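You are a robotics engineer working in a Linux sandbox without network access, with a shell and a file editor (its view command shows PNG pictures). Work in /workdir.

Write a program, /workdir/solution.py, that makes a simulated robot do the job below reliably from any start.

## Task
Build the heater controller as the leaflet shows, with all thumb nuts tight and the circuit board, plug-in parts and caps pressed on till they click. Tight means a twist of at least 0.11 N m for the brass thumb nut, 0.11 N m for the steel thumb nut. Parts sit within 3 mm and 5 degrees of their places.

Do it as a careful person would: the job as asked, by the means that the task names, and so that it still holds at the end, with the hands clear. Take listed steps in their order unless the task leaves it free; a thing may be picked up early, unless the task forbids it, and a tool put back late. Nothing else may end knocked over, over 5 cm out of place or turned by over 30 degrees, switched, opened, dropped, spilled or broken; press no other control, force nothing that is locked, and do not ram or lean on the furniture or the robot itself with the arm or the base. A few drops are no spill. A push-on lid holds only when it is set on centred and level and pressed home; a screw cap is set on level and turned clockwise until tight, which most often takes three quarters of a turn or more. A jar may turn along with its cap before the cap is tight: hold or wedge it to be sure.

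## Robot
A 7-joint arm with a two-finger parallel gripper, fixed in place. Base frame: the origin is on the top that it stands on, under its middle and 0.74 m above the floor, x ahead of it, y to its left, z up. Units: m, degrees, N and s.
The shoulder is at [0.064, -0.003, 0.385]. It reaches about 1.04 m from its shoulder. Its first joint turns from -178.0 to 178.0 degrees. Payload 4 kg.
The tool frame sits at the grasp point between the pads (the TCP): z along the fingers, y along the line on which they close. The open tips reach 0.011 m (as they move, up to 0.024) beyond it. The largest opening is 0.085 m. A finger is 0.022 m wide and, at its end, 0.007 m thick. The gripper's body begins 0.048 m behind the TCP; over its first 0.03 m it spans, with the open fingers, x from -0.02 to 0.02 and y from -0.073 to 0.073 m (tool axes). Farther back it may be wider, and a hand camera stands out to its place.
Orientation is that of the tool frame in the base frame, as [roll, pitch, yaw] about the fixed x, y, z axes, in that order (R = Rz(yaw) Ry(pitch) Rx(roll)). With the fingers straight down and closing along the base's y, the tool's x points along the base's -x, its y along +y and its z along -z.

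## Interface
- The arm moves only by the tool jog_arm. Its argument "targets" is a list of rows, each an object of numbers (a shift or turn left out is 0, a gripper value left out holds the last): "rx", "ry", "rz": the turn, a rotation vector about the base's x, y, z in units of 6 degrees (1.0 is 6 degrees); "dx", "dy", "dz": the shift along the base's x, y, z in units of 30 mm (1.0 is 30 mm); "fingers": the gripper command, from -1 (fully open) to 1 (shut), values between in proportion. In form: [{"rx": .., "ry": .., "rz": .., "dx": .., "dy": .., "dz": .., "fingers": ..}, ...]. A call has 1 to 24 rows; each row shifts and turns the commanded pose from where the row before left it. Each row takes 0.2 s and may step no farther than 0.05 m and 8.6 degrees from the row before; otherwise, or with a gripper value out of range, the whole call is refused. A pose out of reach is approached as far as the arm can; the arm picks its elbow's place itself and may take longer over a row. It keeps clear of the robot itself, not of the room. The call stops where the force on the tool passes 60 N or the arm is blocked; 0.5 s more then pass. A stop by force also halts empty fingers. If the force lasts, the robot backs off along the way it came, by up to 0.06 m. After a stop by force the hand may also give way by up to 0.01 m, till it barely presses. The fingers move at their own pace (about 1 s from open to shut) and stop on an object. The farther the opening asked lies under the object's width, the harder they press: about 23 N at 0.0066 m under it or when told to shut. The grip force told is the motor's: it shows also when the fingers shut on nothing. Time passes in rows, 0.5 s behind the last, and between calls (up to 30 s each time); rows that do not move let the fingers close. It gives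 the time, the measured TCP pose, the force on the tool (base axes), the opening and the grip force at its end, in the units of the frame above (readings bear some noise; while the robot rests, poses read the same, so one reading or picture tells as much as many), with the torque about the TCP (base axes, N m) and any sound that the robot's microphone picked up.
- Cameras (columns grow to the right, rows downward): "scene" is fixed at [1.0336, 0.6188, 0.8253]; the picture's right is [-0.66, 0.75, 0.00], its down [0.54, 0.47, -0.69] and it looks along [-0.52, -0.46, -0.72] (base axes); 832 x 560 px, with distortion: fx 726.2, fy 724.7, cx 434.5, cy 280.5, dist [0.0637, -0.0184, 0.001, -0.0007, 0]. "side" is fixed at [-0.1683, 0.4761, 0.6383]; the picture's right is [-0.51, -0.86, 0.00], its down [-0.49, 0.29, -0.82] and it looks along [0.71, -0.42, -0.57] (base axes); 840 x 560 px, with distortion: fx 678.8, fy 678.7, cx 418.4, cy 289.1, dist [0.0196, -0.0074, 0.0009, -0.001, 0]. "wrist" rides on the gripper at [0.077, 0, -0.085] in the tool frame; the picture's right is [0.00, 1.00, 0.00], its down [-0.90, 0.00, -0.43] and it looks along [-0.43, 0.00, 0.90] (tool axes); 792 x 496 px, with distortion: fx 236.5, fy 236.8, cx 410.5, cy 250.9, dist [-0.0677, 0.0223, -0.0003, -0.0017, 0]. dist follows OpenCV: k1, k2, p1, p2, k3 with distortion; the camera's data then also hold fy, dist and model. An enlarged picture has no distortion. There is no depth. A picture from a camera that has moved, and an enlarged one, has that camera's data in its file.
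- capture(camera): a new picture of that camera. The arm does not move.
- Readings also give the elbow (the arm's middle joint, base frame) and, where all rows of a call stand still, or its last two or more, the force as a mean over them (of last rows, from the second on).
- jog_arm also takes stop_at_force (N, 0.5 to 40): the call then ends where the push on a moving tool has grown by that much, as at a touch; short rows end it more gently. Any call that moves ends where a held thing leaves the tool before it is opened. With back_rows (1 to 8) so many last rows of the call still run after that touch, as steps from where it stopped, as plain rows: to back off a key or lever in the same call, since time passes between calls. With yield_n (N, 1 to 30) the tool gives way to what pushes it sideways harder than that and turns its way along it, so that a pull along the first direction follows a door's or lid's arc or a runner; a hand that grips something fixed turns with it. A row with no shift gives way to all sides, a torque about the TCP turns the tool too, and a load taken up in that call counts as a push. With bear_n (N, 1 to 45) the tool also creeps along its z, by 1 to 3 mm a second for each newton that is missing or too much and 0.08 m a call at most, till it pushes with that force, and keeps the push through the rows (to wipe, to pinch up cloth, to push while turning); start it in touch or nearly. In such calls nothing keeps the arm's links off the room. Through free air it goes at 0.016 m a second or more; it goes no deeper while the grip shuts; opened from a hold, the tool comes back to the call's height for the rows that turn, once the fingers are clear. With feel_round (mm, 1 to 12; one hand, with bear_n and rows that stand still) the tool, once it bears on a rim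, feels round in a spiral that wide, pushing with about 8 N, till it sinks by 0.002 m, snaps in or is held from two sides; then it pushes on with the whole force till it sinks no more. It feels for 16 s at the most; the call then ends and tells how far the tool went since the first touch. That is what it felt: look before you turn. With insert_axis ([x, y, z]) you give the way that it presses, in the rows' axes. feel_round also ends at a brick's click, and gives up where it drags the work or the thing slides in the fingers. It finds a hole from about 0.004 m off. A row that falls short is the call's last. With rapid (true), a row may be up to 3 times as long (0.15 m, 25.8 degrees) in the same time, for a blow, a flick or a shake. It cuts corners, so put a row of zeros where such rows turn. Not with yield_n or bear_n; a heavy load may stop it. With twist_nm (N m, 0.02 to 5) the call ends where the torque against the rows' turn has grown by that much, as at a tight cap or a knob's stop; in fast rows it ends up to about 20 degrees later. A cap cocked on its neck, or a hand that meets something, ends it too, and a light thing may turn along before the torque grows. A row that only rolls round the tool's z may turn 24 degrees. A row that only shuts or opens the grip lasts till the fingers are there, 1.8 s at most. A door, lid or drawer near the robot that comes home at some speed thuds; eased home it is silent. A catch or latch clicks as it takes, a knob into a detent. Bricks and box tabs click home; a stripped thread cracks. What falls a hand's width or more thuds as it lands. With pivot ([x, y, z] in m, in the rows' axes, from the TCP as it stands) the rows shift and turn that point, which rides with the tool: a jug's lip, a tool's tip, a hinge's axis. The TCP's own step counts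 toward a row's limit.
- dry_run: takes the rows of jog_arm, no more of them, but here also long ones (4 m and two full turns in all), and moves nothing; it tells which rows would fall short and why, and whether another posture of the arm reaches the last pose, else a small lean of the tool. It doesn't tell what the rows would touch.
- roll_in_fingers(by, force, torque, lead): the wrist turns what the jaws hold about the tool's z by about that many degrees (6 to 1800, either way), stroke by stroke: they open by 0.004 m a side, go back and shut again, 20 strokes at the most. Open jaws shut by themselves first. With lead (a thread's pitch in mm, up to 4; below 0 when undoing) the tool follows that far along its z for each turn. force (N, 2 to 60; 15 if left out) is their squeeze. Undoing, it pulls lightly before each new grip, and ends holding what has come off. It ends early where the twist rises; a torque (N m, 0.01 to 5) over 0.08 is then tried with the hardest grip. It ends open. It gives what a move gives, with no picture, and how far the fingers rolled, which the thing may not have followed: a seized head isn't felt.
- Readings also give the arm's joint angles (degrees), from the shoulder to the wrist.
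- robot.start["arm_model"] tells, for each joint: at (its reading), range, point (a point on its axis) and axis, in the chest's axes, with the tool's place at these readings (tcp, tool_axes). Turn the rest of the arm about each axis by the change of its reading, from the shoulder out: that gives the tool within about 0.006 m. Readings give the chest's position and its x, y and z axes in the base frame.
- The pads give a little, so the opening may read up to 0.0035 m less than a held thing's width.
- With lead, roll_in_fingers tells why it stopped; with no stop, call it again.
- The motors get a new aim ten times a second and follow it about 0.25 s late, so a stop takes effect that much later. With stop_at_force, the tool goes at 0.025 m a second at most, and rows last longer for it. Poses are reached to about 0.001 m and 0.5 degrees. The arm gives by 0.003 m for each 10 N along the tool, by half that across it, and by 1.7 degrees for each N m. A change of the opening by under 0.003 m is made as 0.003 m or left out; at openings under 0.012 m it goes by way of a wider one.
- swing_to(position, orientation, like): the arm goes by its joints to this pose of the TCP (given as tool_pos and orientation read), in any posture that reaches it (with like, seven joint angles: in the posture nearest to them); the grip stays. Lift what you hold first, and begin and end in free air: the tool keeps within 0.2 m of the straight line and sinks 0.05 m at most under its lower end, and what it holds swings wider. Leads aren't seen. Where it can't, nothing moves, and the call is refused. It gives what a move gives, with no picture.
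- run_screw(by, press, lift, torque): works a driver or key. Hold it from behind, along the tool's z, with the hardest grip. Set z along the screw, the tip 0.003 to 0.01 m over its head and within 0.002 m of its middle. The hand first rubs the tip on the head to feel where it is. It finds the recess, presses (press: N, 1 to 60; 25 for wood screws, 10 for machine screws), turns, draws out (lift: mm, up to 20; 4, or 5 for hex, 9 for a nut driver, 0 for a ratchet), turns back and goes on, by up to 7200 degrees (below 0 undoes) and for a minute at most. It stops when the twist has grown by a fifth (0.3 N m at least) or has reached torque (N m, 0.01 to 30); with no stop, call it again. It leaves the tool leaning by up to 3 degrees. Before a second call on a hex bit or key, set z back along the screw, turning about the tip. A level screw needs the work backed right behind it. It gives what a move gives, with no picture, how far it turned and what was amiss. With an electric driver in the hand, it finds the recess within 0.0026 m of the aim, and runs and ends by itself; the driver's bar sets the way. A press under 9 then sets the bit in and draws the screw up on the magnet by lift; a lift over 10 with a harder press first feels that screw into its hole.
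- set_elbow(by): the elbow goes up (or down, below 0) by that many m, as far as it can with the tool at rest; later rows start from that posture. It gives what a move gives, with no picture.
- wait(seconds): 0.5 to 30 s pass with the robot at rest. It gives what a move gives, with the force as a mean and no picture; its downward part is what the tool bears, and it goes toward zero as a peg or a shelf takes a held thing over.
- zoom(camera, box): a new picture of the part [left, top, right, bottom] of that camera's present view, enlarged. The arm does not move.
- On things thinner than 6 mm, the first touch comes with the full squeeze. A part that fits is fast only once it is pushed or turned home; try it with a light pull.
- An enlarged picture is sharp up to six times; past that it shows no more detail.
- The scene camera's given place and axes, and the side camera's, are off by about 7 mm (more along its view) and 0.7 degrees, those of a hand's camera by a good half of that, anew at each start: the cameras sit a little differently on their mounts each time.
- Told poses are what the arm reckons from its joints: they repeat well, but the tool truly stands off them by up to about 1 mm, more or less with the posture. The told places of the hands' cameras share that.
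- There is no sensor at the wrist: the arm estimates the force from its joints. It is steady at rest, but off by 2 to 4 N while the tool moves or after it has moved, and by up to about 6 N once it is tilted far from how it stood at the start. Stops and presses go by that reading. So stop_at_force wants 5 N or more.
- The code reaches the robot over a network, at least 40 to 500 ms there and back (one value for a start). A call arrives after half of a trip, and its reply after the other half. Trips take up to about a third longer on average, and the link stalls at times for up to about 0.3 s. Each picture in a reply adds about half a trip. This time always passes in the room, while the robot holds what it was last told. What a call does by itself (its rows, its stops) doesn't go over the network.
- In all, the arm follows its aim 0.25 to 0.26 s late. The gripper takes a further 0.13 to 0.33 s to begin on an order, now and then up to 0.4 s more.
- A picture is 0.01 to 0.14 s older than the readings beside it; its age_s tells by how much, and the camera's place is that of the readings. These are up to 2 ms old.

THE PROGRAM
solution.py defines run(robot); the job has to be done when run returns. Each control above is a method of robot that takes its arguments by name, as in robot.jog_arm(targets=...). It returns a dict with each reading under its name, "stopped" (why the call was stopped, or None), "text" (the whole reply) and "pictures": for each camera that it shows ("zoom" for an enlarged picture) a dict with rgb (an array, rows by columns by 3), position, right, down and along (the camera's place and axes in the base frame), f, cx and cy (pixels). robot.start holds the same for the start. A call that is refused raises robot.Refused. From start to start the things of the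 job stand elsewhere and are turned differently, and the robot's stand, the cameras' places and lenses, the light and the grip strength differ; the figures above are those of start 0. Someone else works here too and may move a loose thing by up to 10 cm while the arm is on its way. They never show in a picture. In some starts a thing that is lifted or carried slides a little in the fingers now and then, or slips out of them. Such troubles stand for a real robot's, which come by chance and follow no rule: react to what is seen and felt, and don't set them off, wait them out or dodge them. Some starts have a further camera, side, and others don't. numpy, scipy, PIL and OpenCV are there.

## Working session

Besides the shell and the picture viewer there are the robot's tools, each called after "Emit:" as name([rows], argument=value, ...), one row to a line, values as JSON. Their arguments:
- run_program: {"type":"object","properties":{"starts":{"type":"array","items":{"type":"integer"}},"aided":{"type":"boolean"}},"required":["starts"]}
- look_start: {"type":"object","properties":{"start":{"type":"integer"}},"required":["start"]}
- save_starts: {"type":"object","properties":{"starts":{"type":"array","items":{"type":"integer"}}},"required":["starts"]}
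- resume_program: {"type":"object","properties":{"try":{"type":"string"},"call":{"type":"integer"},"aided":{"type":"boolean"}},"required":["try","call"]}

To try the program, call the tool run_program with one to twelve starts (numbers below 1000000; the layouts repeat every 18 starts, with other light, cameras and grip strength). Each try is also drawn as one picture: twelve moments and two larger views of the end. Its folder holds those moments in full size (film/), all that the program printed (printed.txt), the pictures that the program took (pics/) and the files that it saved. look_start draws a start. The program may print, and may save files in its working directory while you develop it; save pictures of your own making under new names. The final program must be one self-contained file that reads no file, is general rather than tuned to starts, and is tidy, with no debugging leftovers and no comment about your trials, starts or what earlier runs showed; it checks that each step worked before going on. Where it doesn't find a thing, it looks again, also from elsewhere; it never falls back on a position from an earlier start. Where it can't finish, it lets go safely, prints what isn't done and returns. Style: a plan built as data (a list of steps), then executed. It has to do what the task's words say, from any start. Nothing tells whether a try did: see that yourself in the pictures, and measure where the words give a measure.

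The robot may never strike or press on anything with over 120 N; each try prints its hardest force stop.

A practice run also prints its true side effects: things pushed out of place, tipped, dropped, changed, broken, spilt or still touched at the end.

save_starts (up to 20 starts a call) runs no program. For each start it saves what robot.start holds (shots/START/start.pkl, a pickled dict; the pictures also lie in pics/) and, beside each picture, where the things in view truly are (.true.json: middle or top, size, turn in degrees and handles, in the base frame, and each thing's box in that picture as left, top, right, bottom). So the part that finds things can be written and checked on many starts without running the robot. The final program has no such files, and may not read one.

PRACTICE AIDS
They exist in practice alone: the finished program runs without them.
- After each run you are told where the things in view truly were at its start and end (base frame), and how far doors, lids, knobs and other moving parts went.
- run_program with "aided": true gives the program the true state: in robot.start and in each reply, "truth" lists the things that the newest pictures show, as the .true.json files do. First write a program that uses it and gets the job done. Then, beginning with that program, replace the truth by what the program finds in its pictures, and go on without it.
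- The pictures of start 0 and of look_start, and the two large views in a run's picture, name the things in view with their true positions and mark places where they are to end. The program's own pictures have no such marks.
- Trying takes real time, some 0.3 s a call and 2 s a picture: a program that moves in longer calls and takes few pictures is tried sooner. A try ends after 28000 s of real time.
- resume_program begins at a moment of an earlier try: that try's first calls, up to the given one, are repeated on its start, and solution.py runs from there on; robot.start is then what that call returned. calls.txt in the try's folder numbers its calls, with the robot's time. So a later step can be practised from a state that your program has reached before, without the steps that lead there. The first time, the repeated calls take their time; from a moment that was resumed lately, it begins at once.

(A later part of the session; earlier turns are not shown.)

```bash
cd /workdir; cat src/10_geometry.py src/20_models.py
```

```text
"""Builds the heater controller that the leaflet shows.

Things are found by fitting their known edges to pictures of the hand camera. Grasps are chosen by a
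small planner that checks reach and clearance. Lengths are in metres unless they are marked with MM.
"""
import itertools
from contextlib import suppress
from dataclasses import dataclass, replace
from functools import cache, cached_property

import cv2
import numpy as np
from scipy.optimize import least_squares
from scipy.spatial.transform import Rotation

MM = 1e-3
UP = np.array([0.0, 0.0, 1.0])
IDENTITY = np.eye(4)


# ------------------------------------------------------------------------------------------ frames

def frame(position=(0, 0, 0), rotation=None):
    pose = IDENTITY.copy()
    pose[:3, 3] = position
    if rotation is not None:
        pose[:3, :3] = rotation
    return pose


def shift(x=0.0, y=0.0, z=0.0):
    return frame((x, y, z))


def turn(axis, degrees):
    """A turn about the frame's x, y or z."""
    i, j = {"x": (1, 2), "y": (2, 0), "z": (0, 1)}[axis]
    c, s = np.cos(np.radians(degrees)), np.sin(np.radians(degrees))
    pose = IDENTITY.copy()
    pose[i, i], pose[i, j], pose[j, i], pose[j, j] = c, -s, s, c
    return pose


def inverse(pose):
    return frame(-pose[:3, :3].T @ pose[:3, 3], pose[:3, :3].T)


def apply(pose, points):
    return np.asarray(points) @ pose[:3, :3].T + pose[:3, 3]


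def unit(vectors):
    return vectors / np.maximum(np.linalg.norm(vectors, axis=-1, keepdims=True), 1e-12)


def lattice(*axes):
    return np.array(list(itertools.product(*axes)), float)


def nudged(pose, step):
    """The pose shifted by step[:3] and turned about its own origin by step[3:], in the outer axes."""
    return frame(pose[:3, 3] + step[:3], cv2.Rodrigues(np.array(step[3:], float))[0] @ pose[:3, :3])


def difference(pose, other):
    """The step that nudges other to pose."""
    spin = Rotation.from_matrix(pose[:3, :3] @ other[:3, :3].T).as_rotvec()
    return np.r_[pose[:3, 3] - other[:3, 3], spin]


def apart(pose, other):
    """Distance and angle (degrees) between two poses."""
    step = difference(pose, other)
    return np.linalg.norm(step[:3]), np.degrees(np.linalg.norm(step[3:]))


def heading(pose):
    return np.degrees(np.arctan2(pose[1, 0], pose[0, 0]))


def lean(pose):
    return np.degrees(np.arccos(np.clip(pose[2, 2], -1, 1)))


def wrapped(degrees):
    return (degrees + 180.0) % 360.0 - 180.0


def hand_down(yaw, tilt=0.0):
    """Fingers down with the camera on the side of yaw; a positive tilt raises the camera's side."""
    return turn("z", yaw) @ turn("y", -tilt) @ turn("x", 180)


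# ------------------------------------------------------------------------------------------ shapes

class Shape:
    """Edges (for seeing) and solids (for hiding and clearance) of a rigid thing, drawn in millimetres."""

    def __init__(self, pitch):
        self.pitch = pitch
        self.edges = np.zeros((0, 13))    # point, direction, the two faces' normals, rounding
        self.solids = np.zeros((0, 7))    # centre, half sizes, 1 for an upright cylinder

    def _add(self, points, direction, normal, other, rounding=0.0):
        columns = [np.broadcast_to(c, points.shape) for c in (points * MM, direction, normal, other)]
        self.edges = np.vstack([self.edges, np.hstack(columns + [np.full((len(points), 1), rounding * MM)])])

    def line(self, a, b, normal, other=None, rounding=0.0):
        a, b = np.array(a, float), np.array(b, float)
        count = max(2, round(np.linalg.norm(b - a) / self.pitch))
        along = (np.arange(count)[:, None] + 1.0) / (count + 1)
        self._add(a + along * (b - a), unit(b - a), normal, normal if other is None else other, rounding)
        return self

    def ring(self, x, y, z, diameter, facing=1, rim=False):
        count = max(12, round(np.pi * diameter / self.pitch))
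        angle = np.arange(count) * 2 * np.pi / count
        out = np.column_stack([np.cos(angle), np.sin(angle), 0 * angle])
        self._add(out * diameter / 2 + (x, y, z), np.cross(UP, out), facing * UP, out if rim else facing * UP)
        return self

    def patch(self, x, y, z, length, width):
        corners = [(x + i * length / 2, y + j * width / 2, z) for i, j in ((-1, -1), (1, -1), (1, 1), (-1, 1))]
        for a, b in zip(corners, corners[1:] + corners[:1]):
            self.line(a, b, UP)
        return self

    def solid(self, x, y, low, high, length, width, cylinder=False):
        row = np.array([x, y, (low + high) / 2, length / 2, width / 2, (high - low) / 2]) * MM
        self.solids = np.vstack([self.solids, np.r_[row, cylinder]])
        return self

    def box(self, x, y, low, high, length, width, rounding=0.0, foot=True):
        centre = np.array([x, y, (low + high) / 2])
        half = np.array([length, width, high - low]) / 2 - rounding
        for axis, i, j in itertools.product(range(3), (-1, 1), (-1, 1)):
            along, normal, other = np.roll(np.eye(3), -axis, axis=0) * [[1], [i], [j]]
            if foot or min(normal[2], other[2]) >= 0:
                middle = centre + half * (normal + other)
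                self.line(middle - half * along, middle + half * along, normal, other, rounding)
        return self.solid(x, y, low, high, length, width)

    def cylinder(self, x, y, low, high, diameter, chamfer=0.0, foot=False):
        self.ring(x, y, high, diameter - 2 * chamfer, rim=True)
        if foot:
            self.ring(x, y, low, diameter - 2 * chamfer, facing=-1, rim=True)
        for i, j in itertools.product((-1, 1), (-1, 1)):
            self.line((x, y, low + chamfer), (x, y, high - chamfer), (i, 0, 0), (0, j, 0), diameter / 2)
        return self.solid(x, y, low, high, diameter, diameter, cylinder=True)

    def joined(self, other):
        both = Shape(self.pitch)
        both.edges, both.solids = np.vstack([self.edges, other.edges]), np.vstack([self.solids, other.solids])
        return both

    def outline(self, eye):
        """Edge points, their directions and whether they face an eye at this place."""
        point, direction, normal, other = np.split(self.edges[:, :12], 4, axis=1)
        rounding = self.edges[:, 12]
        sight = unit(eye - point)
        a, b = np.sum(normal * sight, 1), np.sum(other * sight, 1)
        bulge = unit(normal * np.abs(b)[:, None] + other * np.abs(a)[:, None])
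        facing = np.where(rounding > 0, a * b < 0, np.maximum(a, b) > 0.08)
        return point + rounding[:, None] * bulge, direction, facing

    def hides(self, points, eye, grown):
        """Whether the solids, grown by that much, stand between each point and the eye."""
        half = np.maximum(self.solids[:, 3:6] + grown, 1e-5).T[:, :, None]
        origin = points.T[:, None] - self.solids.T[:3, :, None]
        ray = (eye - points).T[:, None] + 1e-12
        middle, reach = -origin / ray, half / np.abs(ray)
        near, far = np.maximum((middle - reach).max(0), 0), np.minimum((middle + reach).min(0), 1)
        closest = -np.sum(origin[:2] * ray[:2], 0) / np.sum(ray[:2] ** 2, 0)
        x, y = origin[:2] + np.minimum(np.maximum(closest, near), far) * ray[:2]
        return ((near < far) & ((self.solids[:, 6:] == 0) | (x * x + y * y < half[0] ** 2))).any(0)

    def distance(self, points):
        """Each point's distance from the nearest solid; below zero inside."""
        gap = np.abs(points[:, None] - self.solids[:, :3]) - self.solids[:, 3:6]
        round_ = self.solids[:, 6] > 0
        radial = np.linalg.norm(points[:, None, :2] - self.solids[round_, :2], axis=2)
        gap[:, round_, 0], gap[:, round_, 1] = radial - self.solids[round_, 3], -1.0
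        return (np.linalg.norm(np.maximum(gap, 0), axis=2) + np.minimum(gap.max(2), 0)).min(1)

    def lowest(self, up):
        """How far the solids reach along this direction, at the least."""
        flat = np.where(self.solids[:, 6] > 0, self.solids[:, 3] * np.hypot(*up[:2]), self.solids[:, 3:5] @ np.abs(up[:2]))
        return np.min(self.solids[:, :3] @ up - flat - self.solids[:, 5] * abs(up[2]))

    @cached_property
    def corners(self):
        signs = np.array(list(itertools.product((-1, 1), repeat=3)))
        return (self.solids[:, None, :3] + signs * self.solids[:, None, 3:6]).reshape(-1, 3)

    @cached_property
    def middle(self):
        return (self.corners.min(0) + self.corners.max(0)) / 2

    @cached_property
    def half(self):
        return self.corners.max(0) - self.middle

    @cached_property
    def radius(self):
        return float(np.linalg.norm(self.half))


# ----------------------------------------------------------------------------------------- the kit
# A part's frame has its origin under its middle and z up, as the part sits in the finished controller.
# The chassis' frame lies on its plate: x towards the relay's end, y towards the front.

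POST_TOP, STUD_TOP, LID_STUD_TOP, SHAFT_TOP, STANDOFF_TOP, PEG_TOP = 50.4, 41.4, 61.3, 63.7, 8.3, 16.3
STUDS = [(50, 24), (50, -24)]
LID_STUDS = [(89, 59), (-89, -59)]
SHAFTS = {"green": (-12, 34), "orange": (-56, 34)}
BOARD_MIDDLE = (-30, -20)
BOARD_HOLES = [(-37, -22), (-37, 22), (37, 22)]
SOCKETS = {"red": 31.5, "blue": 10.5, "yellow": -10.5, "purple": -31.5}
MAT_TOP, MAT_THICKNESS = -6.3, 11.4
MAT_LOW, MAT_HIGH = (-359, -312), (360, 200)
TABLE_HIGH = (428, 225)


def chassis_shape():
    shape = Shape(3.0).patch(0, 0, 0, 189, 128.6).solid(0, 0, MAT_TOP, 0, 190, 130)
    profile = [(0, 0), (15.83, 0), (15.83, 2.97), (10.9, 2.97), (10.9, 6.81), (15.83, 6.81), (15.83, 15.83),
               (6.81, 15.83), (6.81, 10.9), (2.97, 10.9), (2.97, 15.83), (0, 15.83)]
    for i, j in itertools.product((-1, 1), (-1, 1)):
        top = [np.array([i * (94.93 - u), j * (64.93 - v), POST_TOP]) for u, v in profile]
        walls = [unit(np.cross(b - a, UP)) * i * j for a, b in zip(top, top[1:] + top[:1])]
        for k, corner in enumerate(top):
            shape.line(corner, top[(k + 1) % len(top)], UP, walls[k])
            if k not in (3, 4, 8, 9):
                shape.line(corner - POST_TOP * UP, corner, walls[k], walls[k - 1])
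        shape.solid(i * 87, j * 57, 0, POST_TOP, 15.9, 15.9)
        shape.cylinder(BOARD_MIDDLE[0] + 37 * i, BOARD_MIDDLE[1] + 22 * j, 0, STANDOFF_TOP, 9)
    for x, y in BOARD_HOLES:
        shape.solid(BOARD_MIDDLE[0] + x, BOARD_MIDDLE[1] + y, STANDOFF_TOP, PEG_TOP, 4, 4, cylinder=True)
    for x, y in SHAFTS.values():
        shape.box(x, y, 0, 26.7, 17.87, 17.87, rounding=1.05, foot=False)
    shape.pitch = 1.5
    for x, y in STUDS:
        shape.cylinder(x, y, 0, STUD_TOP, 4.46, chamfer=0.86)
    for x, y in SHAFTS.values():
        shape.cylinder(x, y, 26.7, SHAFT_TOP, 5.94, chamfer=1.0)
    shape.pitch = 0.8
    for x, y in LID_STUDS:
        shape.cylinder(x, y, POST_TOP, LID_STUD_TOP, 4.46, chamfer=0.86)
    return shape


def heat_sink_shape():
    shape = Shape(2.0).box(0, 0, 0, 12, 47.7, 79.7, foot=False)
    for k in (-1, 1):
        shape.ring(0, 24 * k, 12, 6.3).line((-20, 39.85 * k, 8), (20, 39.85 * k, 8), (0, k, 0))
        shape.line((23.85 * k, -39.85, 0), (23.85 * k, 39.85, 0), (k, 0, 0))
    return shape


def relay_shape():
    shape = Shape(2.0).box(0, 0, 0, 20.2, 42.8, 59.8).patch(0, 0, 20.2, 35.9, 25.9)
    for k in (-1, 1):
        shape.ring(0, 24 * k, 20.2, 6.0).ring(15 * k, 22, 20.4, 6.9).ring(15 * k, -22, 20.4, 6.9)
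    return shape


def board_shape():
    shape = Shape(2.0).box(0, 0, 0, 1.6, 83.9, 55.8, foot=False)
    for x, y in BOARD_HOLES:
        shape.ring(x, y, 1.6, 5.0)
    for x in SOCKETS.values():
        shape.box(x, 0, 1.6, 10.95, 15.75, 17.75, foot=False).patch(x, 0, 10.95, 8.6, 10.6)
    return shape


def plug_shape():
    return Shape(1.2).box(0, 0, 7, 23.9, 13.9, 17.9, rounding=0.8).box(0, 0, 0, 9, 7.9, 9.9, rounding=0.8)


def nut_shape():
    shape = Shape(1.2).cylinder(0, 0, 2.6, 12, 18.0, foot=True).ring(0, 0, 12, 5.6).ring(0, 0, 0, 5.6, facing=-1)
    return shape.cylinder(0, 0, 0, 3.6, 10.0, foot=True)


def cap_shape(diameter):
    shape = Shape(1.2).cylinder(0, 0, 0, 13.6, diameter, foot=True).ring(0, 0, 0, 6.8, facing=-1)
    shape.ring(0, 0, 8, diameter, facing=0, rim=True).ring(0, 0, 14.9, diameter - 2.4)
    return shape.solid(0, 0, 13.6, 14.9, diameter - 2.4, diameter - 2.4, cylinder=True)


def panel_shape(length):
    """A held panel shows edge-on, so its four corners are drawn densely."""
    shape = Shape(3.0).box(0, 0, 0, 49.5, length, 2.85)
    shape.pitch = 0.3
    for i, k in itertools.product((-1, 1), (-1, 1)):
        x, z = i * length / 2, 24.75 * (1 + k)
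        shape.line((x, -1, z), (x, 1, z), (i, 0, 0), (0, 0, k))
    return shape


def lid_shape():
    shape = Shape(3.0).box(0, 0, 0, 2.5, 194.1, 133.9, foot=False)
    for x, y in LID_STUDS:
        shape.ring(x, y, 2.5, 6.35)
    for x, y in SHAFTS.values():
        shape.ring(x, y, 2.5, 8.3)
    return shape.box(7, -8, 2.5, 17.2, 54, 29.2, rounding=1.9, foot=False).patch(7, -8, 17.2, 46, 21.9)


def bench_shape():
    """The mat and the table, in the chassis' frame."""
    low, high, table = np.array(MAT_LOW), np.array(MAT_HIGH), MAT_TOP - MAT_THICKNESS
    shape = Shape(3.0).solid(*(low + high) / 2, table, MAT_TOP, *(high - low))
    return shape.solid(*(np.array(TABLE_HIGH) - 750), table - 30, table, 1500, 1500)


def leaflet_shape():
    return Shape(3.0).solid(0, -4, -5, 308, 430, 12)


def holders_shape():
    shape = Shape(3.0)
    for k in range(4):
        shape.solid(11.5 + 46.7 * k, 145, MAT_TOP, MAT_TOP + 9, 17, 20)
    return shape


def feet_shape(panel):
    """The wooden feet in which a panel stands."""
    shape = Shape(2.0)
    for i, j in itertools.product((-1, 1), (-1, 1)):
        shape.box(i * (panel.solids[0, 3] / MM - 7.7), j * 5.6, 0, 14, 14, 7, rounding=0.8, foot=False)
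    return shape


@dataclass(eq=False)
class Pinch:
    """Two opposite faces to hold a part by. Its frame lies midway between them, with y across."""
    pose: np.ndarray
    width: float
    patch: np.ndarray               # points where the pads may bear


def pinches(centre, width, length, height, yaws, roll=0):
    """Pinches across the faces of this size round the centre, all in mm."""
    x, z = (np.linspace(-size / 2, size / 2, int(size / 1.3) + 1) for size in (length, height))
    patch = lattice(x, [0], z) * MM
    return [Pinch(shift(*np.array(centre) * MM) @ turn("z", yaw) @ turn("x", roll), width * MM, patch) for yaw in yaws]


def round_pinches(diameter, low, high):
    return (pinches((0, 0, (low + high) / 2), diameter, 6, high - low, range(0, 360, 15))
            + pinches((0, 0, high / 2), high, 8, 8, [0], 90) + pinches((0, 0, high / 2), high, 8, 8, [0], -90))


@dataclass(eq=False)
class Kind:
    """What a sort of part looks like, how it may lie and how it can be held."""
    shape: Shape
    colour: str
    patch: float                    # radius of the coloured patch that it shows from above, mm
    symmetry: int                   # how many like places it has in a turn about its z; 0 for a round part
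    pinches: list
    rests: tuple = (("x", 0),)      # the turns that bring it from upright to each way that it may lie
    perch: float = 0.0              # how high its holder keeps it over the mat, mm
    tint: float = 0.3               # the least share of it that has its colour


MAT_COLOUR = np.array([0.75, 0.69, 0.57])
COLOURS = {    # least and greatest hue, saturation and value, in the light in which the mat has MAT_COLOUR
    "red": (-14, 11, 0.4, 1, 0.25, 3), "orange": (12, 29, 0.5, 1, 0.35, 3), "brass": (33, 66, 0.45, 1, 0.25, 3),
    "yellow": (38, 62, 0.45, 1, 0.4, 3), "gold": (35, 75, 0.05, 1, 0.7, 3), "green": (100, 152, 0.17, 1, 0.15, 3),
    "teal": (100, 230, 0.06, 1, 0.1, 3), "blue": (205, 240, 0.25, 1, 0.2, 3), "purple": (252, 295, 0.22, 1, 0.2, 3),
    "steel": (-30, 330, 0, 0.17, 0.15, 3), "silver": (-30, 330, 0, 0.35, 0.38, 3),
    "black": (-30, 330, 0, 0.5, 0, 0.35), "glossy black": (-30, 330, 0, 0.17, 0, 0.6),
}
ALONG, ACROSS = (0, 180), (90, 270)
ANY_SIDE = (("x", 0), ("y", 90), ("x", 90), ("x", 180))
PANEL_PINCHES = pinches((0, 0, 39.5), 2.85, 22, 20, ALONG)
PLUG_PINCHES = (pinches((0, 0, 15.5), 17.9, 12, 15, ALONG) + pinches((0, 0, 15.5), 13.9, 16, 15, ACROSS)
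                + pinches((0, 0, 12), 23.9, 7, 9, [0], 90) + pinches((0, 0, 12), 23.9, 7, 9, [0], -90))
KINDS = {
    "lid": Kind(lid_shape(), "glossy black", 60, 1, pinches((2, -8, 10), 29.2, 22, 14, ALONG), perch=8, tint=0),
    "circuit board": Kind(board_shape(), "green", 27, 1, pinches((0, 0, 6.3), 17.75, 22, 9, ALONG), perch=7.7,
                          tint=0),
    "vent panel": Kind(panel_shape(106.5), "teal", 0, 2, PANEL_PINCHES, tint=0.08),
    "silver panel": Kind(panel_shape(166.8), "silver", 0, 1, PANEL_PINCHES),
    "black panel": Kind(panel_shape(166.8), "black", 0, 1, PANEL_PINCHES),
    "heat sink": Kind(heat_sink_shape(), "gold", 23, 2,
                      pinches((0, 0, 6), 47.7, 56, 12, ACROSS) + pinches((0, 0, 6), 79.7, 30, 12, ALONG), tint=0.05),
    "relay": Kind(relay_shape(), "blue", 13, 2,
                  pinches((0, 0, 12), 42.8, 30, 16, ACROSS) + pinches((0, 0, 12), 59.8, 30, 16, ALONG), tint=0.03),
    "orange cap": Kind(cap_shape(28), "orange", 11, 0, round_pinches(28, 0, 14.9), ANY_SIDE),
    "green cap": Kind(cap_shape(18), "green", 8, 0, round_pinches(18, 0, 14.9), ANY_SIDE),
    **{f"{colour} plug": Kind(plug_shape(), colour, 8, 2, PLUG_PINCHES, ANY_SIDE) for colour in SOCKETS},
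    "brass nut": Kind(nut_shape(), "brass", 8, 0, round_pinches(18, 2.6, 12), ANY_SIDE),
    "steel nut": Kind(nut_shape(), "steel", 8, 0, round_pinches(18, 2.6, 12), ANY_SIDE),
}
LEAFLET_PLACE = shift(2 * MM, -122 * MM, -5 * MM) @ turn("x", 27.5)


# ---------------------------------------------------------------------------------------- the hand

OPEN = 0.085
MOUNT = shift(0.0768, 0, -0.0847) @ turn("y", -25.5) @ turn("z", 90)


def tip_reach(opening):
    """How far the finger tips lie beyond the TCP; they swing forward on their links as they close."""
    return np.sqrt(0.0575 ** 2 - (opening / 2 - 0.0057) ** 2) - 0.0335


def hand_shape(opening):
    """What the hand camera sees of the hand."""
    shape, tip, gap = Shape(2.0), tip_reach(opening) / MM, opening / 2 / MM
    for k in (-1, 1):
        shape.pitch = 2.0
        for x, y in ((11, 6.66), (11, 1.57), (-10.7, 0)):
            shape.line((x, k * (gap + y), tip - 36), (x, k * (gap + y), tip - 8), (1, 0, 0))
        shape.pitch = 0.4
        shape.line((-4, k * gap, tip), (4, k * gap, tip), (1, 0, 0))
        shape.line((11, k * (gap + 1.9), tip - 37.15), (11, k * (gap + 6.3), tip - 37.15), (1, 0, 0))
        shape.solid(0, k * (gap + 3.33), tip - 37.2, tip, 21.7, 6.66)
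        shape.solid(0, k * (gap + 11), tip - 50, tip - 6, 15, 10)
        for part in (0, 0.33, 0.66, 1):
            y, z = (1 - part) * (gap + 9) + part * 13, (1 - part) * (tip - 46) - part * 72
            shape.solid(0, k * y, z - 9, z + 9, 37, 16)
            shape.solid(0, k * (gap + 25 + part * (60 - gap - 25)), z - 12, z + 6, 28, 20)
    return shape.solid(0, 0, -150, -55, 40, 70).solid(0, 0, -150, -70, 75, 85)


@cache
def hand_balls(opening):
    """The hand as balls (x, y, z, radius) in the tool's frame, for clearance."""
    tip, gap = tip_reach(opening) / MM, opening / 2 / MM
    finger = [lattice((-10, -5, 0, 5, 10), (gap + 1, gap + 6), tip - np.array([1, 6, 13, 21, 29, 36]), [1]),
              lattice((-4, 4), [gap + 10], tip - np.array([10, 18, 26, 34]), [5])]
    for part in (0, 0.33, 0.66, 1):
        y, z = (1 - part) * (gap + 9) + part * 13, (1 - part) * (tip - 45) - part * 75
        finger.append(lattice((-11, 0, 11), [y], [z], [9]))
        y, z = (1 - part) * (gap + 25) + part * (53 + 0.3 * gap), (1 - part) * (tip - 51) + part * (tip - 92)
        finger.append(lattice((-7, 7), [y], [z], [8]))
    finger = np.vstack(finger)
    body = [lattice([0], (-20, 0, 20), [-75], [22]), lattice([0], [0], (-105, -135, -170, -215, -260), [46]),
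            lattice([-50], (-14, 14), (-88, -110), [16]), lattice([84], [0], [-97], [21]),
            lattice([58], [0], [-115], [16]), lattice([68], (-34, 0, 34), [-155], [20])]
    return np.vstack([finger, finger * (1, -1, 1, 1)] + body) * MM


def stand_shape():
    """The robot's own stand, mast and column, in the base frame."""
    shape = Shape(3.0).solid(20, 46, 66, 106, 206, 352).solid(0, 0, 0, 66, 196, 196, cylinder=True)
    return shape.solid(-44, 174, 100, 1200, 80, 80, cylinder=True).solid(60, 0, 100, 330, 110, 110, cylinder=True)
```

```bash
cd /workdir; cat src/30_vision.py src/35_finder.py
```

```text
# ------------------------------------------------------------------------------------------ seeing

@dataclass(eq=False)
class Body:
    """A shape at a place: in the base frame, or in the tool's frame while it is held."""
    shape: Shape
    pose: np.ndarray
    held: bool = False

    def placed(self, view):
        return view.tool @ self.pose if self.held else self.pose

    @property
    def corners(self):
        return apply(self.pose, self.shape.corners)


class View:
    """A picture without distortion, with its camera and the hand's state when it was taken."""
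    WAYS = 8

    def __init__(self, picture):
        axes = np.column_stack([picture["right"], picture["down"], picture["along"]])
        self.camera = frame(picture["position"], Rotation.from_matrix(axes).as_matrix())
        self.f, self.centre = float(picture["f"]), np.array([picture["cx"], picture["cy"]])
        self.rgb = np.ascontiguousarray(picture["rgb"])
        if picture.get("dist") is not None:
            lens = np.array([[self.f, 0, picture["cx"]], [0, picture.get("fy", self.f), picture["cy"]], [0, 0, 1]])
            ideal = np.array([[self.f, 0, picture["cx"]], [0, self.f, picture["cy"]], [0, 0, 1]])
            self.rgb = cv2.undistort(self.rgb, lens, np.array(picture["dist"], float), None, ideal)
        self.size = np.array(self.rgb.shape[1::-1])
        self.image = cv2.GaussianBlur(np.sqrt(self.rgb.astype(np.float32) + 8) * 22, (0, 0), 0.9)
        self.tool = self.hand = None
        self._evidence = {}

    def placed(self, camera, tool, opening):
        """Sets where the camera really was, and where and how wide open the hand was."""
        self.camera, self.tool, self.hand = camera, tool, Body(hand_shape(opening), IDENTITY, held=True)
        return self

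    def on_hand(self, mount, opening):
        tool = self.camera @ inverse(MOUNT)
        return self.placed(tool @ mount, tool, opening)

    @property
    def eye(self):
        return self.camera[:3, 3]

    def project(self, points):
        local = (points - self.eye) @ self.camera[:3, :3]
        return self.f * local[..., :2] / np.maximum(local[..., 2:], 1e-3) + self.centre

    def inside(self, pixels, border=4):
        return np.all((pixels > border) & (pixels < self.size - 1 - border), axis=-1)

    def ray(self, pixels):
        flat = (np.asarray(pixels, float) - self.centre) / self.f
        return np.concatenate([flat, np.ones_like(flat[..., :1])], axis=-1) @ self.camera[:3, :3].T

    def at_height(self, pixels, height):
        ray = self.ray(pixels)
        return self.eye + ray * (height - self.eye[2]) / np.minimum(ray[..., 2:], -1e-3)

    def scale(self, point):
        """Pixels to the metre at that point."""
        return self.f / max((point - self.eye) @ self.camera[:3, 2], 0.02)

    def sample(self, image, pixels):
        pixels = pixels.astype(np.float32)
        return cv2.remap(image, pixels[..., 0], pixels[..., 1], cv2.INTER_LINEAR, borderMode=cv2.BORDER_REPLICATE)

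    def unhidden(self, points, others):
        clear = np.ones(len(points), bool)
        if len(points):
            sight = np.linspace(points.mean(0), self.eye, 12)
            width = np.abs(points - sight[0]).max() * 1.7 + np.linalg.norm(sight[1] - sight[0]) / 2
            for other, grown in others:
                back = inverse(other.placed(self))
                if (np.abs(apply(back, sight) - other.shape.middle) < other.shape.half + width).all(1).any():
                    clear &= ~other.shape.hides(apply(back, points), apply(back, self.eye), grown)
        return clear

    def edges(self, body, others=(), stride=1):
        """A body's visible edge points, their pixels and their normals in the picture."""
        pose = body.placed(self)
        points, directions, facing = body.shape.outline(apply(inverse(pose), self.eye))
        points, directions = apply(pose, points[facing][::stride]), directions[facing][::stride] @ pose[:3, :3].T
        pixels = self.project(points)
        tangents = self.project(points + MM * directions) - pixels
        keep = self.inside(pixels) & (np.linalg.norm(tangents, axis=1) > 0.25 * MM * self.scale(pose[:3, 3]))
        if not self.hand or body.shape is not self.hand.shape:
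            screens = [(body, -0.3 * MM)] + [(other, -0.1 * MM) for other in others if other is not body]
            screens += [(self.hand, (0.25 if body.held else 1.2) * MM)] if self.hand else []
            keep[keep] = self.unhidden(points[keep], screens)
        return points[keep], pixels[keep], unit(tangents[keep])[:, ::-1] * (-1, 1)

    def nearest_edges(self, pixels, normals, reach):
        """How far along each normal the picture has an edge, and whether it has one."""
        offsets = np.arange(-reach - 2, reach + 3, dtype=float)
        lines = pixels[:, None] + offsets[:, None] * normals[:, None]
        sideways = 1.5 * normals[:, None, ::-1] * (-1, 1)
        left, middle, right = (self.sample(self.image, lines + k * sideways) for k in (-1, 0, 1))
        profile = (left + middle + right) / 3
        strength = np.linalg.norm(profile[:, 2:] - profile[:, :-2], axis=2) / 2
        askew = np.linalg.norm(right - left, axis=2)[:, 2:-2] / 3
        before, here, after = strength[:, :-2], strength[:, 1:-1], strength[:, 2:]
        peak = (here > before) & (here >= after) & (here > 2.2) & (here > 1.3 * askew)
        offsets = offsets[2:-2] + 0.5 * (before - after) / np.where(peak, before - 2 * here + after, -1e3)
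        merit = np.where(peak, np.sqrt(here) * np.exp(-2 * (offsets / reach) ** 2), 0)
        best = np.arange(len(pixels)), merit.argmax(1)
        return offsets[best], merit[best] > 0

    def evidence(self, slack):
        """For each way that an edge may run, how well one shows within slack pixels of each pixel."""
        if slack not in self._evidence:
            dx, dy = (cv2.Sobel(self.image, cv2.CV_32F, *order, scale=1 / 8) for order in ((1, 0), (0, 1)))
            xx, yy, xy = (dx * dx).sum(2), (dy * dy).sum(2), (dx * dy).sum(2)
            disc = cv2.getStructuringElement(cv2.MORPH_ELLIPSE, (2 * (slack // 2) + 1,) * 2)
            maps = []
            for angle in np.arange(self.WAYS) * np.pi / self.WAYS:
                c, s = float(np.cos(angle)), float(np.sin(angle))
                across = np.maximum(c * c * xx + 2 * c * s * xy + s * s * yy, 0)
                strength = np.sqrt(across) - 1.7 * np.sqrt(np.maximum(xx + yy - across, 0))
                level = cv2.dilate(np.clip((strength - 1.2) / 4, 0, 1), disc)
                maps.append(cv2.GaussianBlur(level, (0, 0), max(0.5, slack / 3)))
            self._evidence[slack] = np.uint8(255 * np.array(maps) * np.pad(np.ones(self.size[::-1] - 2), 1))
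        return self._evidence[slack]


def spread(sideways, upward, tilt, twist):
    """How far a pose may be off (mm, mm, degrees, degrees), as a sigma for each of its six ways."""
    return np.r_[np.array([sideways, sideways, upward]) * MM, np.radians([tilt, tilt, twist])]


def search(views, shape, poses, shifts, slack, others=(), held=False, points=110):
    """Tries each pose at each shift. Gives (score, pose) with each pose's best shift, the best first."""
    results = []
    for pose in poses:
        total, count = np.zeros(len(shifts)), 0
        for view in views:
            body = Body(shape, pose, held)
            places, _, normals = view.edges(body, others, stride=max(1, len(shape.edges) // (2 * points)))
            local = np.float32((places - view.eye) @ view.camera[:3, :3]).T[:, None]
            steps = np.float32((shifts @ view.tool[:3, :3].T if held else shifts) @ view.camera[:3, :3]).T[:, :, None]
            x, y, depth = local + steps
            u, v = (np.clip(np.int32(view.f * each / depth + float(centre + 0.5)), 0, size - 1)
                    for each, centre, size in zip((x, y), view.centre, view.size))
            ways = np.round(np.arctan2(normals[:, 1], normals[:, 0]) * View.WAYS / np.pi).astype(int) % View.WAYS
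            maps = view.evidence(int(np.clip(2 * round(slack * view.scale(body.placed(view)[:3, 3]) / 2), 2, 12)))
            total += maps.take((ways * view.size[1] + v) * view.size[0] + u).sum(1) / 255
            count += len(places)
        results.append((total.max() / (count + 12 * len(views)), shift(*shifts[total.argmax()]) @ pose))
    return sorted(results, key=lambda result: -result[0])


def grid(radius, step, heights=(0.0,)):
    line = np.arange(-round(radius / step), round(radius / step) + 1) * step
    return lattice(line, line, heights)


def edge_equations(view, body, others, reach):
    """Each seen edge point's miss in pixels, and its gradient against a shift of the point."""
    points, pixels, normals = view.edges(body, others)
    if not len(points):
        return points, points, np.zeros(0), 0
    offsets, found = view.nearest_edges(pixels, normals, reach)
    local = (points - view.eye) @ view.camera[:3, :3]
    slope = np.column_stack([normals, -np.sum(normals * local[:, :2], 1) / local[:, 2]]) * view.f / local[:, 2:]
    return points[found], (slope @ view.camera[:3, :3].T)[found], offsets[found], len(points)


def lever(points, gradients, pose, outer):
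    """Gradients against a nudge of pose, whose outer frame stands at outer."""
    return np.hstack([gradients @ outer[:3, :3], np.cross(points - (outer @ pose)[:3, 3], gradients) @ outer[:3, :3]])


def solve(rows, misses, drift, sigma, width):
    """A robust least-squares step that also pulls back towards the first guess."""
    step, prior = np.zeros(len(sigma)), 1.5 ** 2 / sigma ** 2
    for _ in range(5):
        weights = 1 / (1 + ((misses - rows @ step) / width) ** 2)
        step = np.linalg.solve(rows.T @ (rows * weights[:, None]) + np.diag(prior),
                               rows.T @ (weights * misses) - prior * drift)
    return step


def match(views, body, others=()):
    """The share of a body's visible edge points that have an edge under them, and how many are visible."""
    hits = total = 0
    for view in views:
        _, _, misses, count = edge_equations(view, body, others, 3)
        allowed = np.clip(0.3 * MM * view.scale(body.placed(view)[:3, 3]), 1.0, 2.5)
        hits, total = hits + np.sum(np.abs(misses) < allowed), total + count
    return hits / (total + 8), total


def fit(views, body, sigma, others=(), reaches=(10, 8, 6, 4, 3, 3), anchor=None):
    """Moves the body's pose onto the edges in the pictures and tells how well it matches."""
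    anchor = body.pose if anchor is None else anchor
    for reach in reaches:
        rows, misses = [], []
        for view in views:
            points, gradients, miss, _ = edge_equations(view, body, others, reach)
            rows.append(lever(points, gradients, body.pose, view.tool if body.held else np.eye(4)))
            misses.append(miss)
        step = solve(np.vstack(rows), np.concatenate(misses), difference(body.pose, anchor), sigma, reach / 4)
        body.pose = nudged(body.pose, step)
    return match(views, body, others)[0]


def sight_chassis(views, chassis, reach):
    """Where the chassis shows to cameras whose places are not yet well known: (score, pose)."""
    turned = [chassis.pose @ turn("z", more) for more in np.arange(-2.5, 3)]
    seen = Body(chassis.shape, search(views, chassis.shape, turned, grid(reach, 0.0015), 0.002, points=200)[0][1])
    fit(views, seen, spread(3, 3, 1, 1))
    return fit(views, seen, spread(10, 10, 1, 1), reaches=(4, 3, 3)), seen.pose


def calibrate(views, finger_views, chassis, seen):
    """Finds how the hand camera really sits, from the chassis as each view has seen it and from the pads."""
    anchor = chassis.pose

    def disagreement(step):
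        correction, pose = nudged(MOUNT, step[:6]) @ inverse(MOUNT), nudged(anchor, step[6:])
        misses = [difference(view.tool @ correction @ inverse(view.tool) @ each, pose) / spread(0.3, 0.6, 0.3, 0.1)
                  for view, each in zip(views, seen)]
        return np.concatenate(misses + [step / np.r_[spread(4, 4, 0.5, 0.5), spread(20, 2, 0.15, 5)]])

    step = least_squares(disagreement, np.zeros(12), x_scale=1e-3, loss="soft_l1").x
    mount, chassis.pose = nudged(MOUNT, step[:6]), nudged(anchor, step[6:])
    sigma = np.r_[spread(4, 4, 0.5, 0.5), spread(20, 2, 0.03, 5), np.tile(spread(0.04, 0.04, 0.01, 0.01), len(views))]
    slips = np.zeros((len(views), 6))
    for round_, reach in enumerate((8, 8, 6, 6, 6, 4, 3, 3)):
        if round_ == 3:
            depths = np.arange(-6, 6, 0.25) * MM
            depth = max(depths, key=lambda z: match(finger_views, Body(finger_views[0].hand.shape, shift(z=z), True))[0])
            mount, chassis.pose = shift(z=-depth) @ mount, shift(z=depth) @ chassis.pose
        rows, misses = [], []
        for index, view in enumerate(views + finger_views):
            on_chassis = index < len(views)
            view.camera = (nudged(view.tool, slips[index]) if on_chassis else view.tool) @ mount
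            points, gradients, miss, _ = edge_equations(view, chassis if on_chassis else view.hand, (), reach)
            row = np.zeros((len(miss), len(sigma)))
            row[:, :6] = -lever(points, gradients, mount, view.tool)
            if on_chassis:
                row[:, 6:12] = lever(points, gradients, chassis.pose, np.eye(4))
                row[:, 12 + 6 * index:18 + 6 * index] = -lever(points, gradients, view.tool, np.eye(4))
            rows.append(row)
            misses.append(miss)
        drift = np.r_[difference(mount, MOUNT), difference(chassis.pose, anchor), slips.ravel()]
        step = solve(np.vstack(rows), np.concatenate(misses), drift, sigma, reach / 4)
        mount, chassis.pose = nudged(mount, step[:6]), nudged(chassis.pose, step[6:12])
        slips += step[12:].reshape(-1, 6)
    for view in views + finger_views:
        view.camera = view.tool @ mount
    return mount


def find_chassis(view):
    """Looks for a grey plate on the yellowish mat, then tests the chassis' edges there: (score, pose)."""
    cell, height, shape = 5 * MM, (MAT_THICKNESS - MAT_TOP) * MM, chassis_shape()
    xs, ys = np.meshgrid(np.arange(-0.5, 1.0, cell), np.arange(-1.0, 1.0, cell))
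    pixels = view.project(np.dstack([xs, ys, np.full_like(xs, height)]))
    logs = np.log(view.sample(view.rgb, pixels).astype(np.float32) + 10)
    yellowness = np.clip((logs[..., 0] + logs[..., 1]) / 2 - logs[..., 2], -0.2, 0.45)
    x, y = np.meshgrid(*[np.arange(-30, 31) * cell] * 2)
    yaws, responses = np.arange(0, 180, 5), []
    for c, s in zip(np.cos(np.radians(yaws)), np.sin(np.radians(yaws))):
        outside = np.maximum(np.abs(c * x + s * y) - 0.095, np.abs(c * y - s * x) - 0.065)
        plate, ring = outside < 0, (outside > 0) & (outside < 0.03)
        responses.append(cv2.filter2D(yellowness, -1, ring / ring.sum() - plate / plate.sum()))
    responses = np.array(responses) * (view.inside(pixels, 30) & (np.hypot(xs, ys) < 0.8))
    poses = []
    for _ in range(5):
        k, row, column = np.unravel_index(responses.argmax(), responses.shape)
        responses[:, max(row - 16, 0):row + 16, max(column - 16, 0):column + 16] = 0
        poses += [shift(xs[row, column], ys[row, column], height) @ turn("z", yaws[k] + flip + more)
                  for flip in (0, 180) for more in (-10, -5, 0, 5, 10)]
    results = [(0.0, poses[0])]
    for _, pose in search([view], shape, poses, grid(0.018, 0.003), 0.004, points=200)[:6]:
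        body = Body(shape, pose)
        fit([view], body, spread(10, 8, 0.7, 4), reaches=(5, 4, 3, 3))
        score, count = match([view], body)
        results.append((score * min(1.0, count / 400), body.pose))
    return max(results, key=lambda result: result[0])


# -------------------------------------------------------------------------------- finding the parts

def in_colour(rgb, name):
    colour = COLOURS[name]
    hue, saturation, value = np.moveaxis(cv2.cvtColor(np.float32(rgb), cv2.COLOR_RGB2HSV), -1, 0)
    hue = (hue + 30) % 360 - 30
    return np.all([(low <= each) & (each <= high) for each, low, high in
                   zip((hue, saturation, value), colour[::2], colour[1::2])], axis=0)


def white_balance(views, chassis):
    """The gains that give the mat its usual colour."""
    points = apply(chassis, lattice(np.arange(-340, 350, 10), np.arange(75, 190, 10), [MAT_TOP]) * MM)
    pixels = [view.project(points) for view in views]
    colours = [view.sample(view.rgb, each[None])[0][view.inside(each)] for view, each in zip(views, pixels)]
    return MAT_COLOUR / np.median(np.vstack(colours), axis=0)


class TopView:
    """Pictures laid flat on the bench, to pick out the spots where a part may lie."""
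    CELL, HEIGHT, CORNER = 1.5 * MM, (MAT_TOP + 10) * MM, np.array([-0.45, -0.33])

    def __init__(self, views, chassis, gains):
        self.views, self.chassis = views, chassis
        xs, ys = np.meshgrid(*(np.arange(low, high * MM + 0.005, self.CELL) for low, high in zip(self.CORNER, TABLE_HIGH)))
        self.points = apply(chassis, np.dstack([xs, ys, np.full_like(xs, self.HEIGHT)]))
        self.images, self.free = [], []
        for view in views:
            pixels = view.project(self.points)
            blurred = cv2.GaussianBlur(view.rgb, (0, 0), max(0.5, 0.4 * self.CELL * view.f / view.eye[2]))
            self.images.append(np.float32(view.sample(blurred, pixels) * gains))
            self.free.append(np.uint8(view.inside(pixels)))
            self._cover(view, self.free[-1], view.hand)

    def _cover(self, view, free, body):
        eye = apply(inverse(self.chassis), view.eye)
        for corners in apply(inverse(self.chassis) @ body.placed(view), body.shape.corners).reshape(-1, 8, 3):
            if corners[:, 2].min() < eye[2]:
                flat = eye + (corners - eye) * (eye[2] - self.HEIGHT) / np.maximum(eye[2] - corners[:, 2:], 0.02)
                hull = cv2.convexHull(np.int32(np.round((flat[:, :2] - self.CORNER) / self.CELL)))
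                cv2.fillConvexPoly(free, hull, 0)
                cv2.polylines(free, [hull], True, 0, 2)

    def cover(self, body):
        """Leaves out what this body hides."""
        for view, free in zip(self.views, self.free):
            self._cover(view, free, body)

    def spots(self, kind, count):
        """The likeliest places of a part of this kind."""
        radius = round(kind.patch * MM / self.CELL)
        disc = np.float32(cv2.getStructuringElement(cv2.MORPH_ELLIPSE, (2 * radius + 1,) * 2))
        total, seen = 0.0, 0.5
        for image, free in zip(self.images, self.free):
            mask = in_colour(image, kind.colour)
            if kind.colour == "gold":
                mask &= in_colour(image, "brass") | (image.max(2) > 1.2)
            response = cv2.filter2D(np.float32(mask & free), -1, disc / disc.sum())
            if kind.colour == "steel":
                response = np.minimum(2 * response, 1) * self.roundness(image, free, radius + 2)
            total, seen = total + response * free, seen + free
        response, spots = cv2.GaussianBlur(np.float32(total / seen), (0, 0), radius / 3), []
        while len(spots) < count and response.max() > 0.06:
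            row, column = np.unravel_index(response.argmax(), response.shape)
            spots.append(self.points[row, column])
            cv2.circle(response, (int(column), int(row)), 2 * radius + 2, 0, -1)
        return spots

    @staticmethod
    def roundness(image, free, radius):
        """How much the edges round each cell run all ways, as they do round a small thing."""
        grey = np.log(image.mean(2) + 0.05)
        dx, dy = cv2.Sobel(grey, -1, 1, 0), cv2.Sobel(grey, -1, 0, 1)
        weight = cv2.erode(free, np.ones((3, 3))) / (dx * dx + dy * dy + 0.1)
        xx, yy, xy = (cv2.blur(each * weight, (2 * radius + 1,) * 2) for each in (dx * dx, dy * dy, dx * dy))
        return 2 * (xx + yy - np.hypot(xx - yy, 2 * xy))


def distinct(rotations, symmetry, degrees):
    """The rotations without those that give a part of this symmetry nearly the same look as an earlier one."""
    kept, limit = [], np.cos(np.radians(degrees))
    for rotation in rotations:
        if kept:
            x, _, z = np.einsum("nij,ij->jn", np.array(kept)[:, :3, :3], rotation[:3, :3])
            if np.any((z > limit) & ((symmetry == 0) | ((np.abs(x) if symmetry == 2 else x) > limit))):
                continue
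        kept.append(rotation)
    return kept


def standing_at(kind, rotation, spot, level, eye):
    """The part's pose in this rotation on that level, with its middle in line with the eye and the spot."""
    height = level + kind.shape.middle @ rotation[2, :3] - kind.shape.lowest(rotation[2, :3])
    return shift(*eye + (spot - eye) * (eye[2] - height) / (eye[2] - spot[2])) @ rotation @ shift(*-kind.shape.middle)


def colour_share(views, body, colour, gains, others=()):
    """How much of what shows of the body's first solid has this colour."""
    solid, coloured, shown = body.shape.solids[0], 0.0, 1e-6
    inner = solid[:3] + lattice(*[np.linspace(-0.6, 0.6, 5)] * 3) * solid[3:6]
    for view in views:
        points = apply(body.placed(view), inner)
        pixels = view.project(points)
        clear = view.inside(pixels) & view.unhidden(points, [(other, 0) for other in (*others, view.hand)])
        area = cv2.contourArea(cv2.convexHull(np.float32(pixels)))
        coloured += area * np.sum(clear & in_colour(view.sample(view.rgb, pixels[None]) * gains, colour)[0])
        shown += area * clear.sum()
    return coloured / shown


def best_fit(views, kind, poses, reach, others, tries, held=False):
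    """Shifts each pose by up to reach onto the edges and fits the likeliest ones: (score, pose)."""
    slack = max(reach / 6, 0.1 * kind.shape.radius if kind.shape.radius < 0.03 else 0.003)
    found = search(views, kind.shape, poses, grid(reach, slack * 0.7), slack, others, held, points=70)[:tries]
    results = [(0.0, poses[0])]
    for _, pose in found:
        body = Body(kind.shape, pose, held)
        results.append((refine(views, body, spread(3, 3, 8, 8), others, 2 * slack), body.pose))
    return max(results, key=lambda result: result[0])


def refine(views, body, sigma, others, miss):
    """Fits a body that may be off by miss."""
    first = np.clip(miss * max(view.scale(body.placed(view)[:3, 3]) for view in views), 4, 24)
    return fit(views, body, sigma, others, np.round(np.geomspace(first, 3, 7)).astype(int))


def recognise(views, kind, spot, levels, others, thorough=True):
    """Finds how a part of this kind lies near the spot, on one of these levels: (score, pose)."""
    eye = min((view.eye for view in views), key=lambda eye: np.linalg.norm(eye[:2] - spot[:2]))
    step, reach = np.clip(0.17 / kind.shape.radius, 3, 15), 0.006 + 0.3 * kind.shape.radius
    rests = distinct([turn("z", yaw) @ turn(*rest) for rest in kind.rests for yaw in np.arange(0, 360, step)],
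                     kind.symmetry, step / 2)
    poses = [standing_at(kind, rotation, spot, level, eye) for level in levels for rotation in rests]
    score, pose = best_fit(views, kind, poses, reach, others, 5)
    if thorough and score < 0.75 and len(kind.rests) > 1:
        anyhow = [frame(rotation=each) for each in Rotation.random(2500, 0).as_matrix()]
        poses = [standing_at(kind, rotation, apply(pose, kind.shape.middle), min(levels), eye)
                 for rotation in distinct(anyhow, kind.symmetry, 20 if kind.symmetry else 14)]
        score, pose = max((score, pose), best_fit(views, kind, poses, 0.006, others, 10), key=lambda result: result[0])
    return score, pose


def find_panels(views, kind, chassis, others):
    """Scans the mat for panels of this kind's length that stand in their feet: (score, pose), the best first."""
    stood, found, results = kind.shape.joined(feet_shape(kind.shape)), [], []
    for x, y, yaw in itertools.product(np.arange(-300, 301, 60), np.arange(-160, 161, 54), (0, 90)):
        pose = chassis @ shift(x * MM, y * MM, MAT_TOP * MM) @ turn("z", yaw)
        near = sorted(views, key=lambda view: np.linalg.norm(view.eye - pose[:3, 3]))[:3]
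        found += search(near, stood, [pose], grid(0.03, 0.0025) @ chassis[:3, :3].T, 0.003, points=90)
    for _, pose in sorted(found, key=lambda result: -result[0])[:14]:
        along = lattice(np.arange(-70, 70, 2), (-2, -1, 0, 1, 2), [0]) * MM @ pose[:3, :3].T
        leaning = [pose @ turn("x", angle) for angle in (-2, 0, 2)]
        body = Body(stood, search(views, stood, leaning, along, 0.001, others)[0][1])
        if all(apart(body.pose, other)[0] > 0.01 for _, other in results):
            results.append((refine(views, body, spread(3, 0.5, 2, 2), others, 0.001), body.pose))
    return sorted(results, key=lambda result: -result[0])
```

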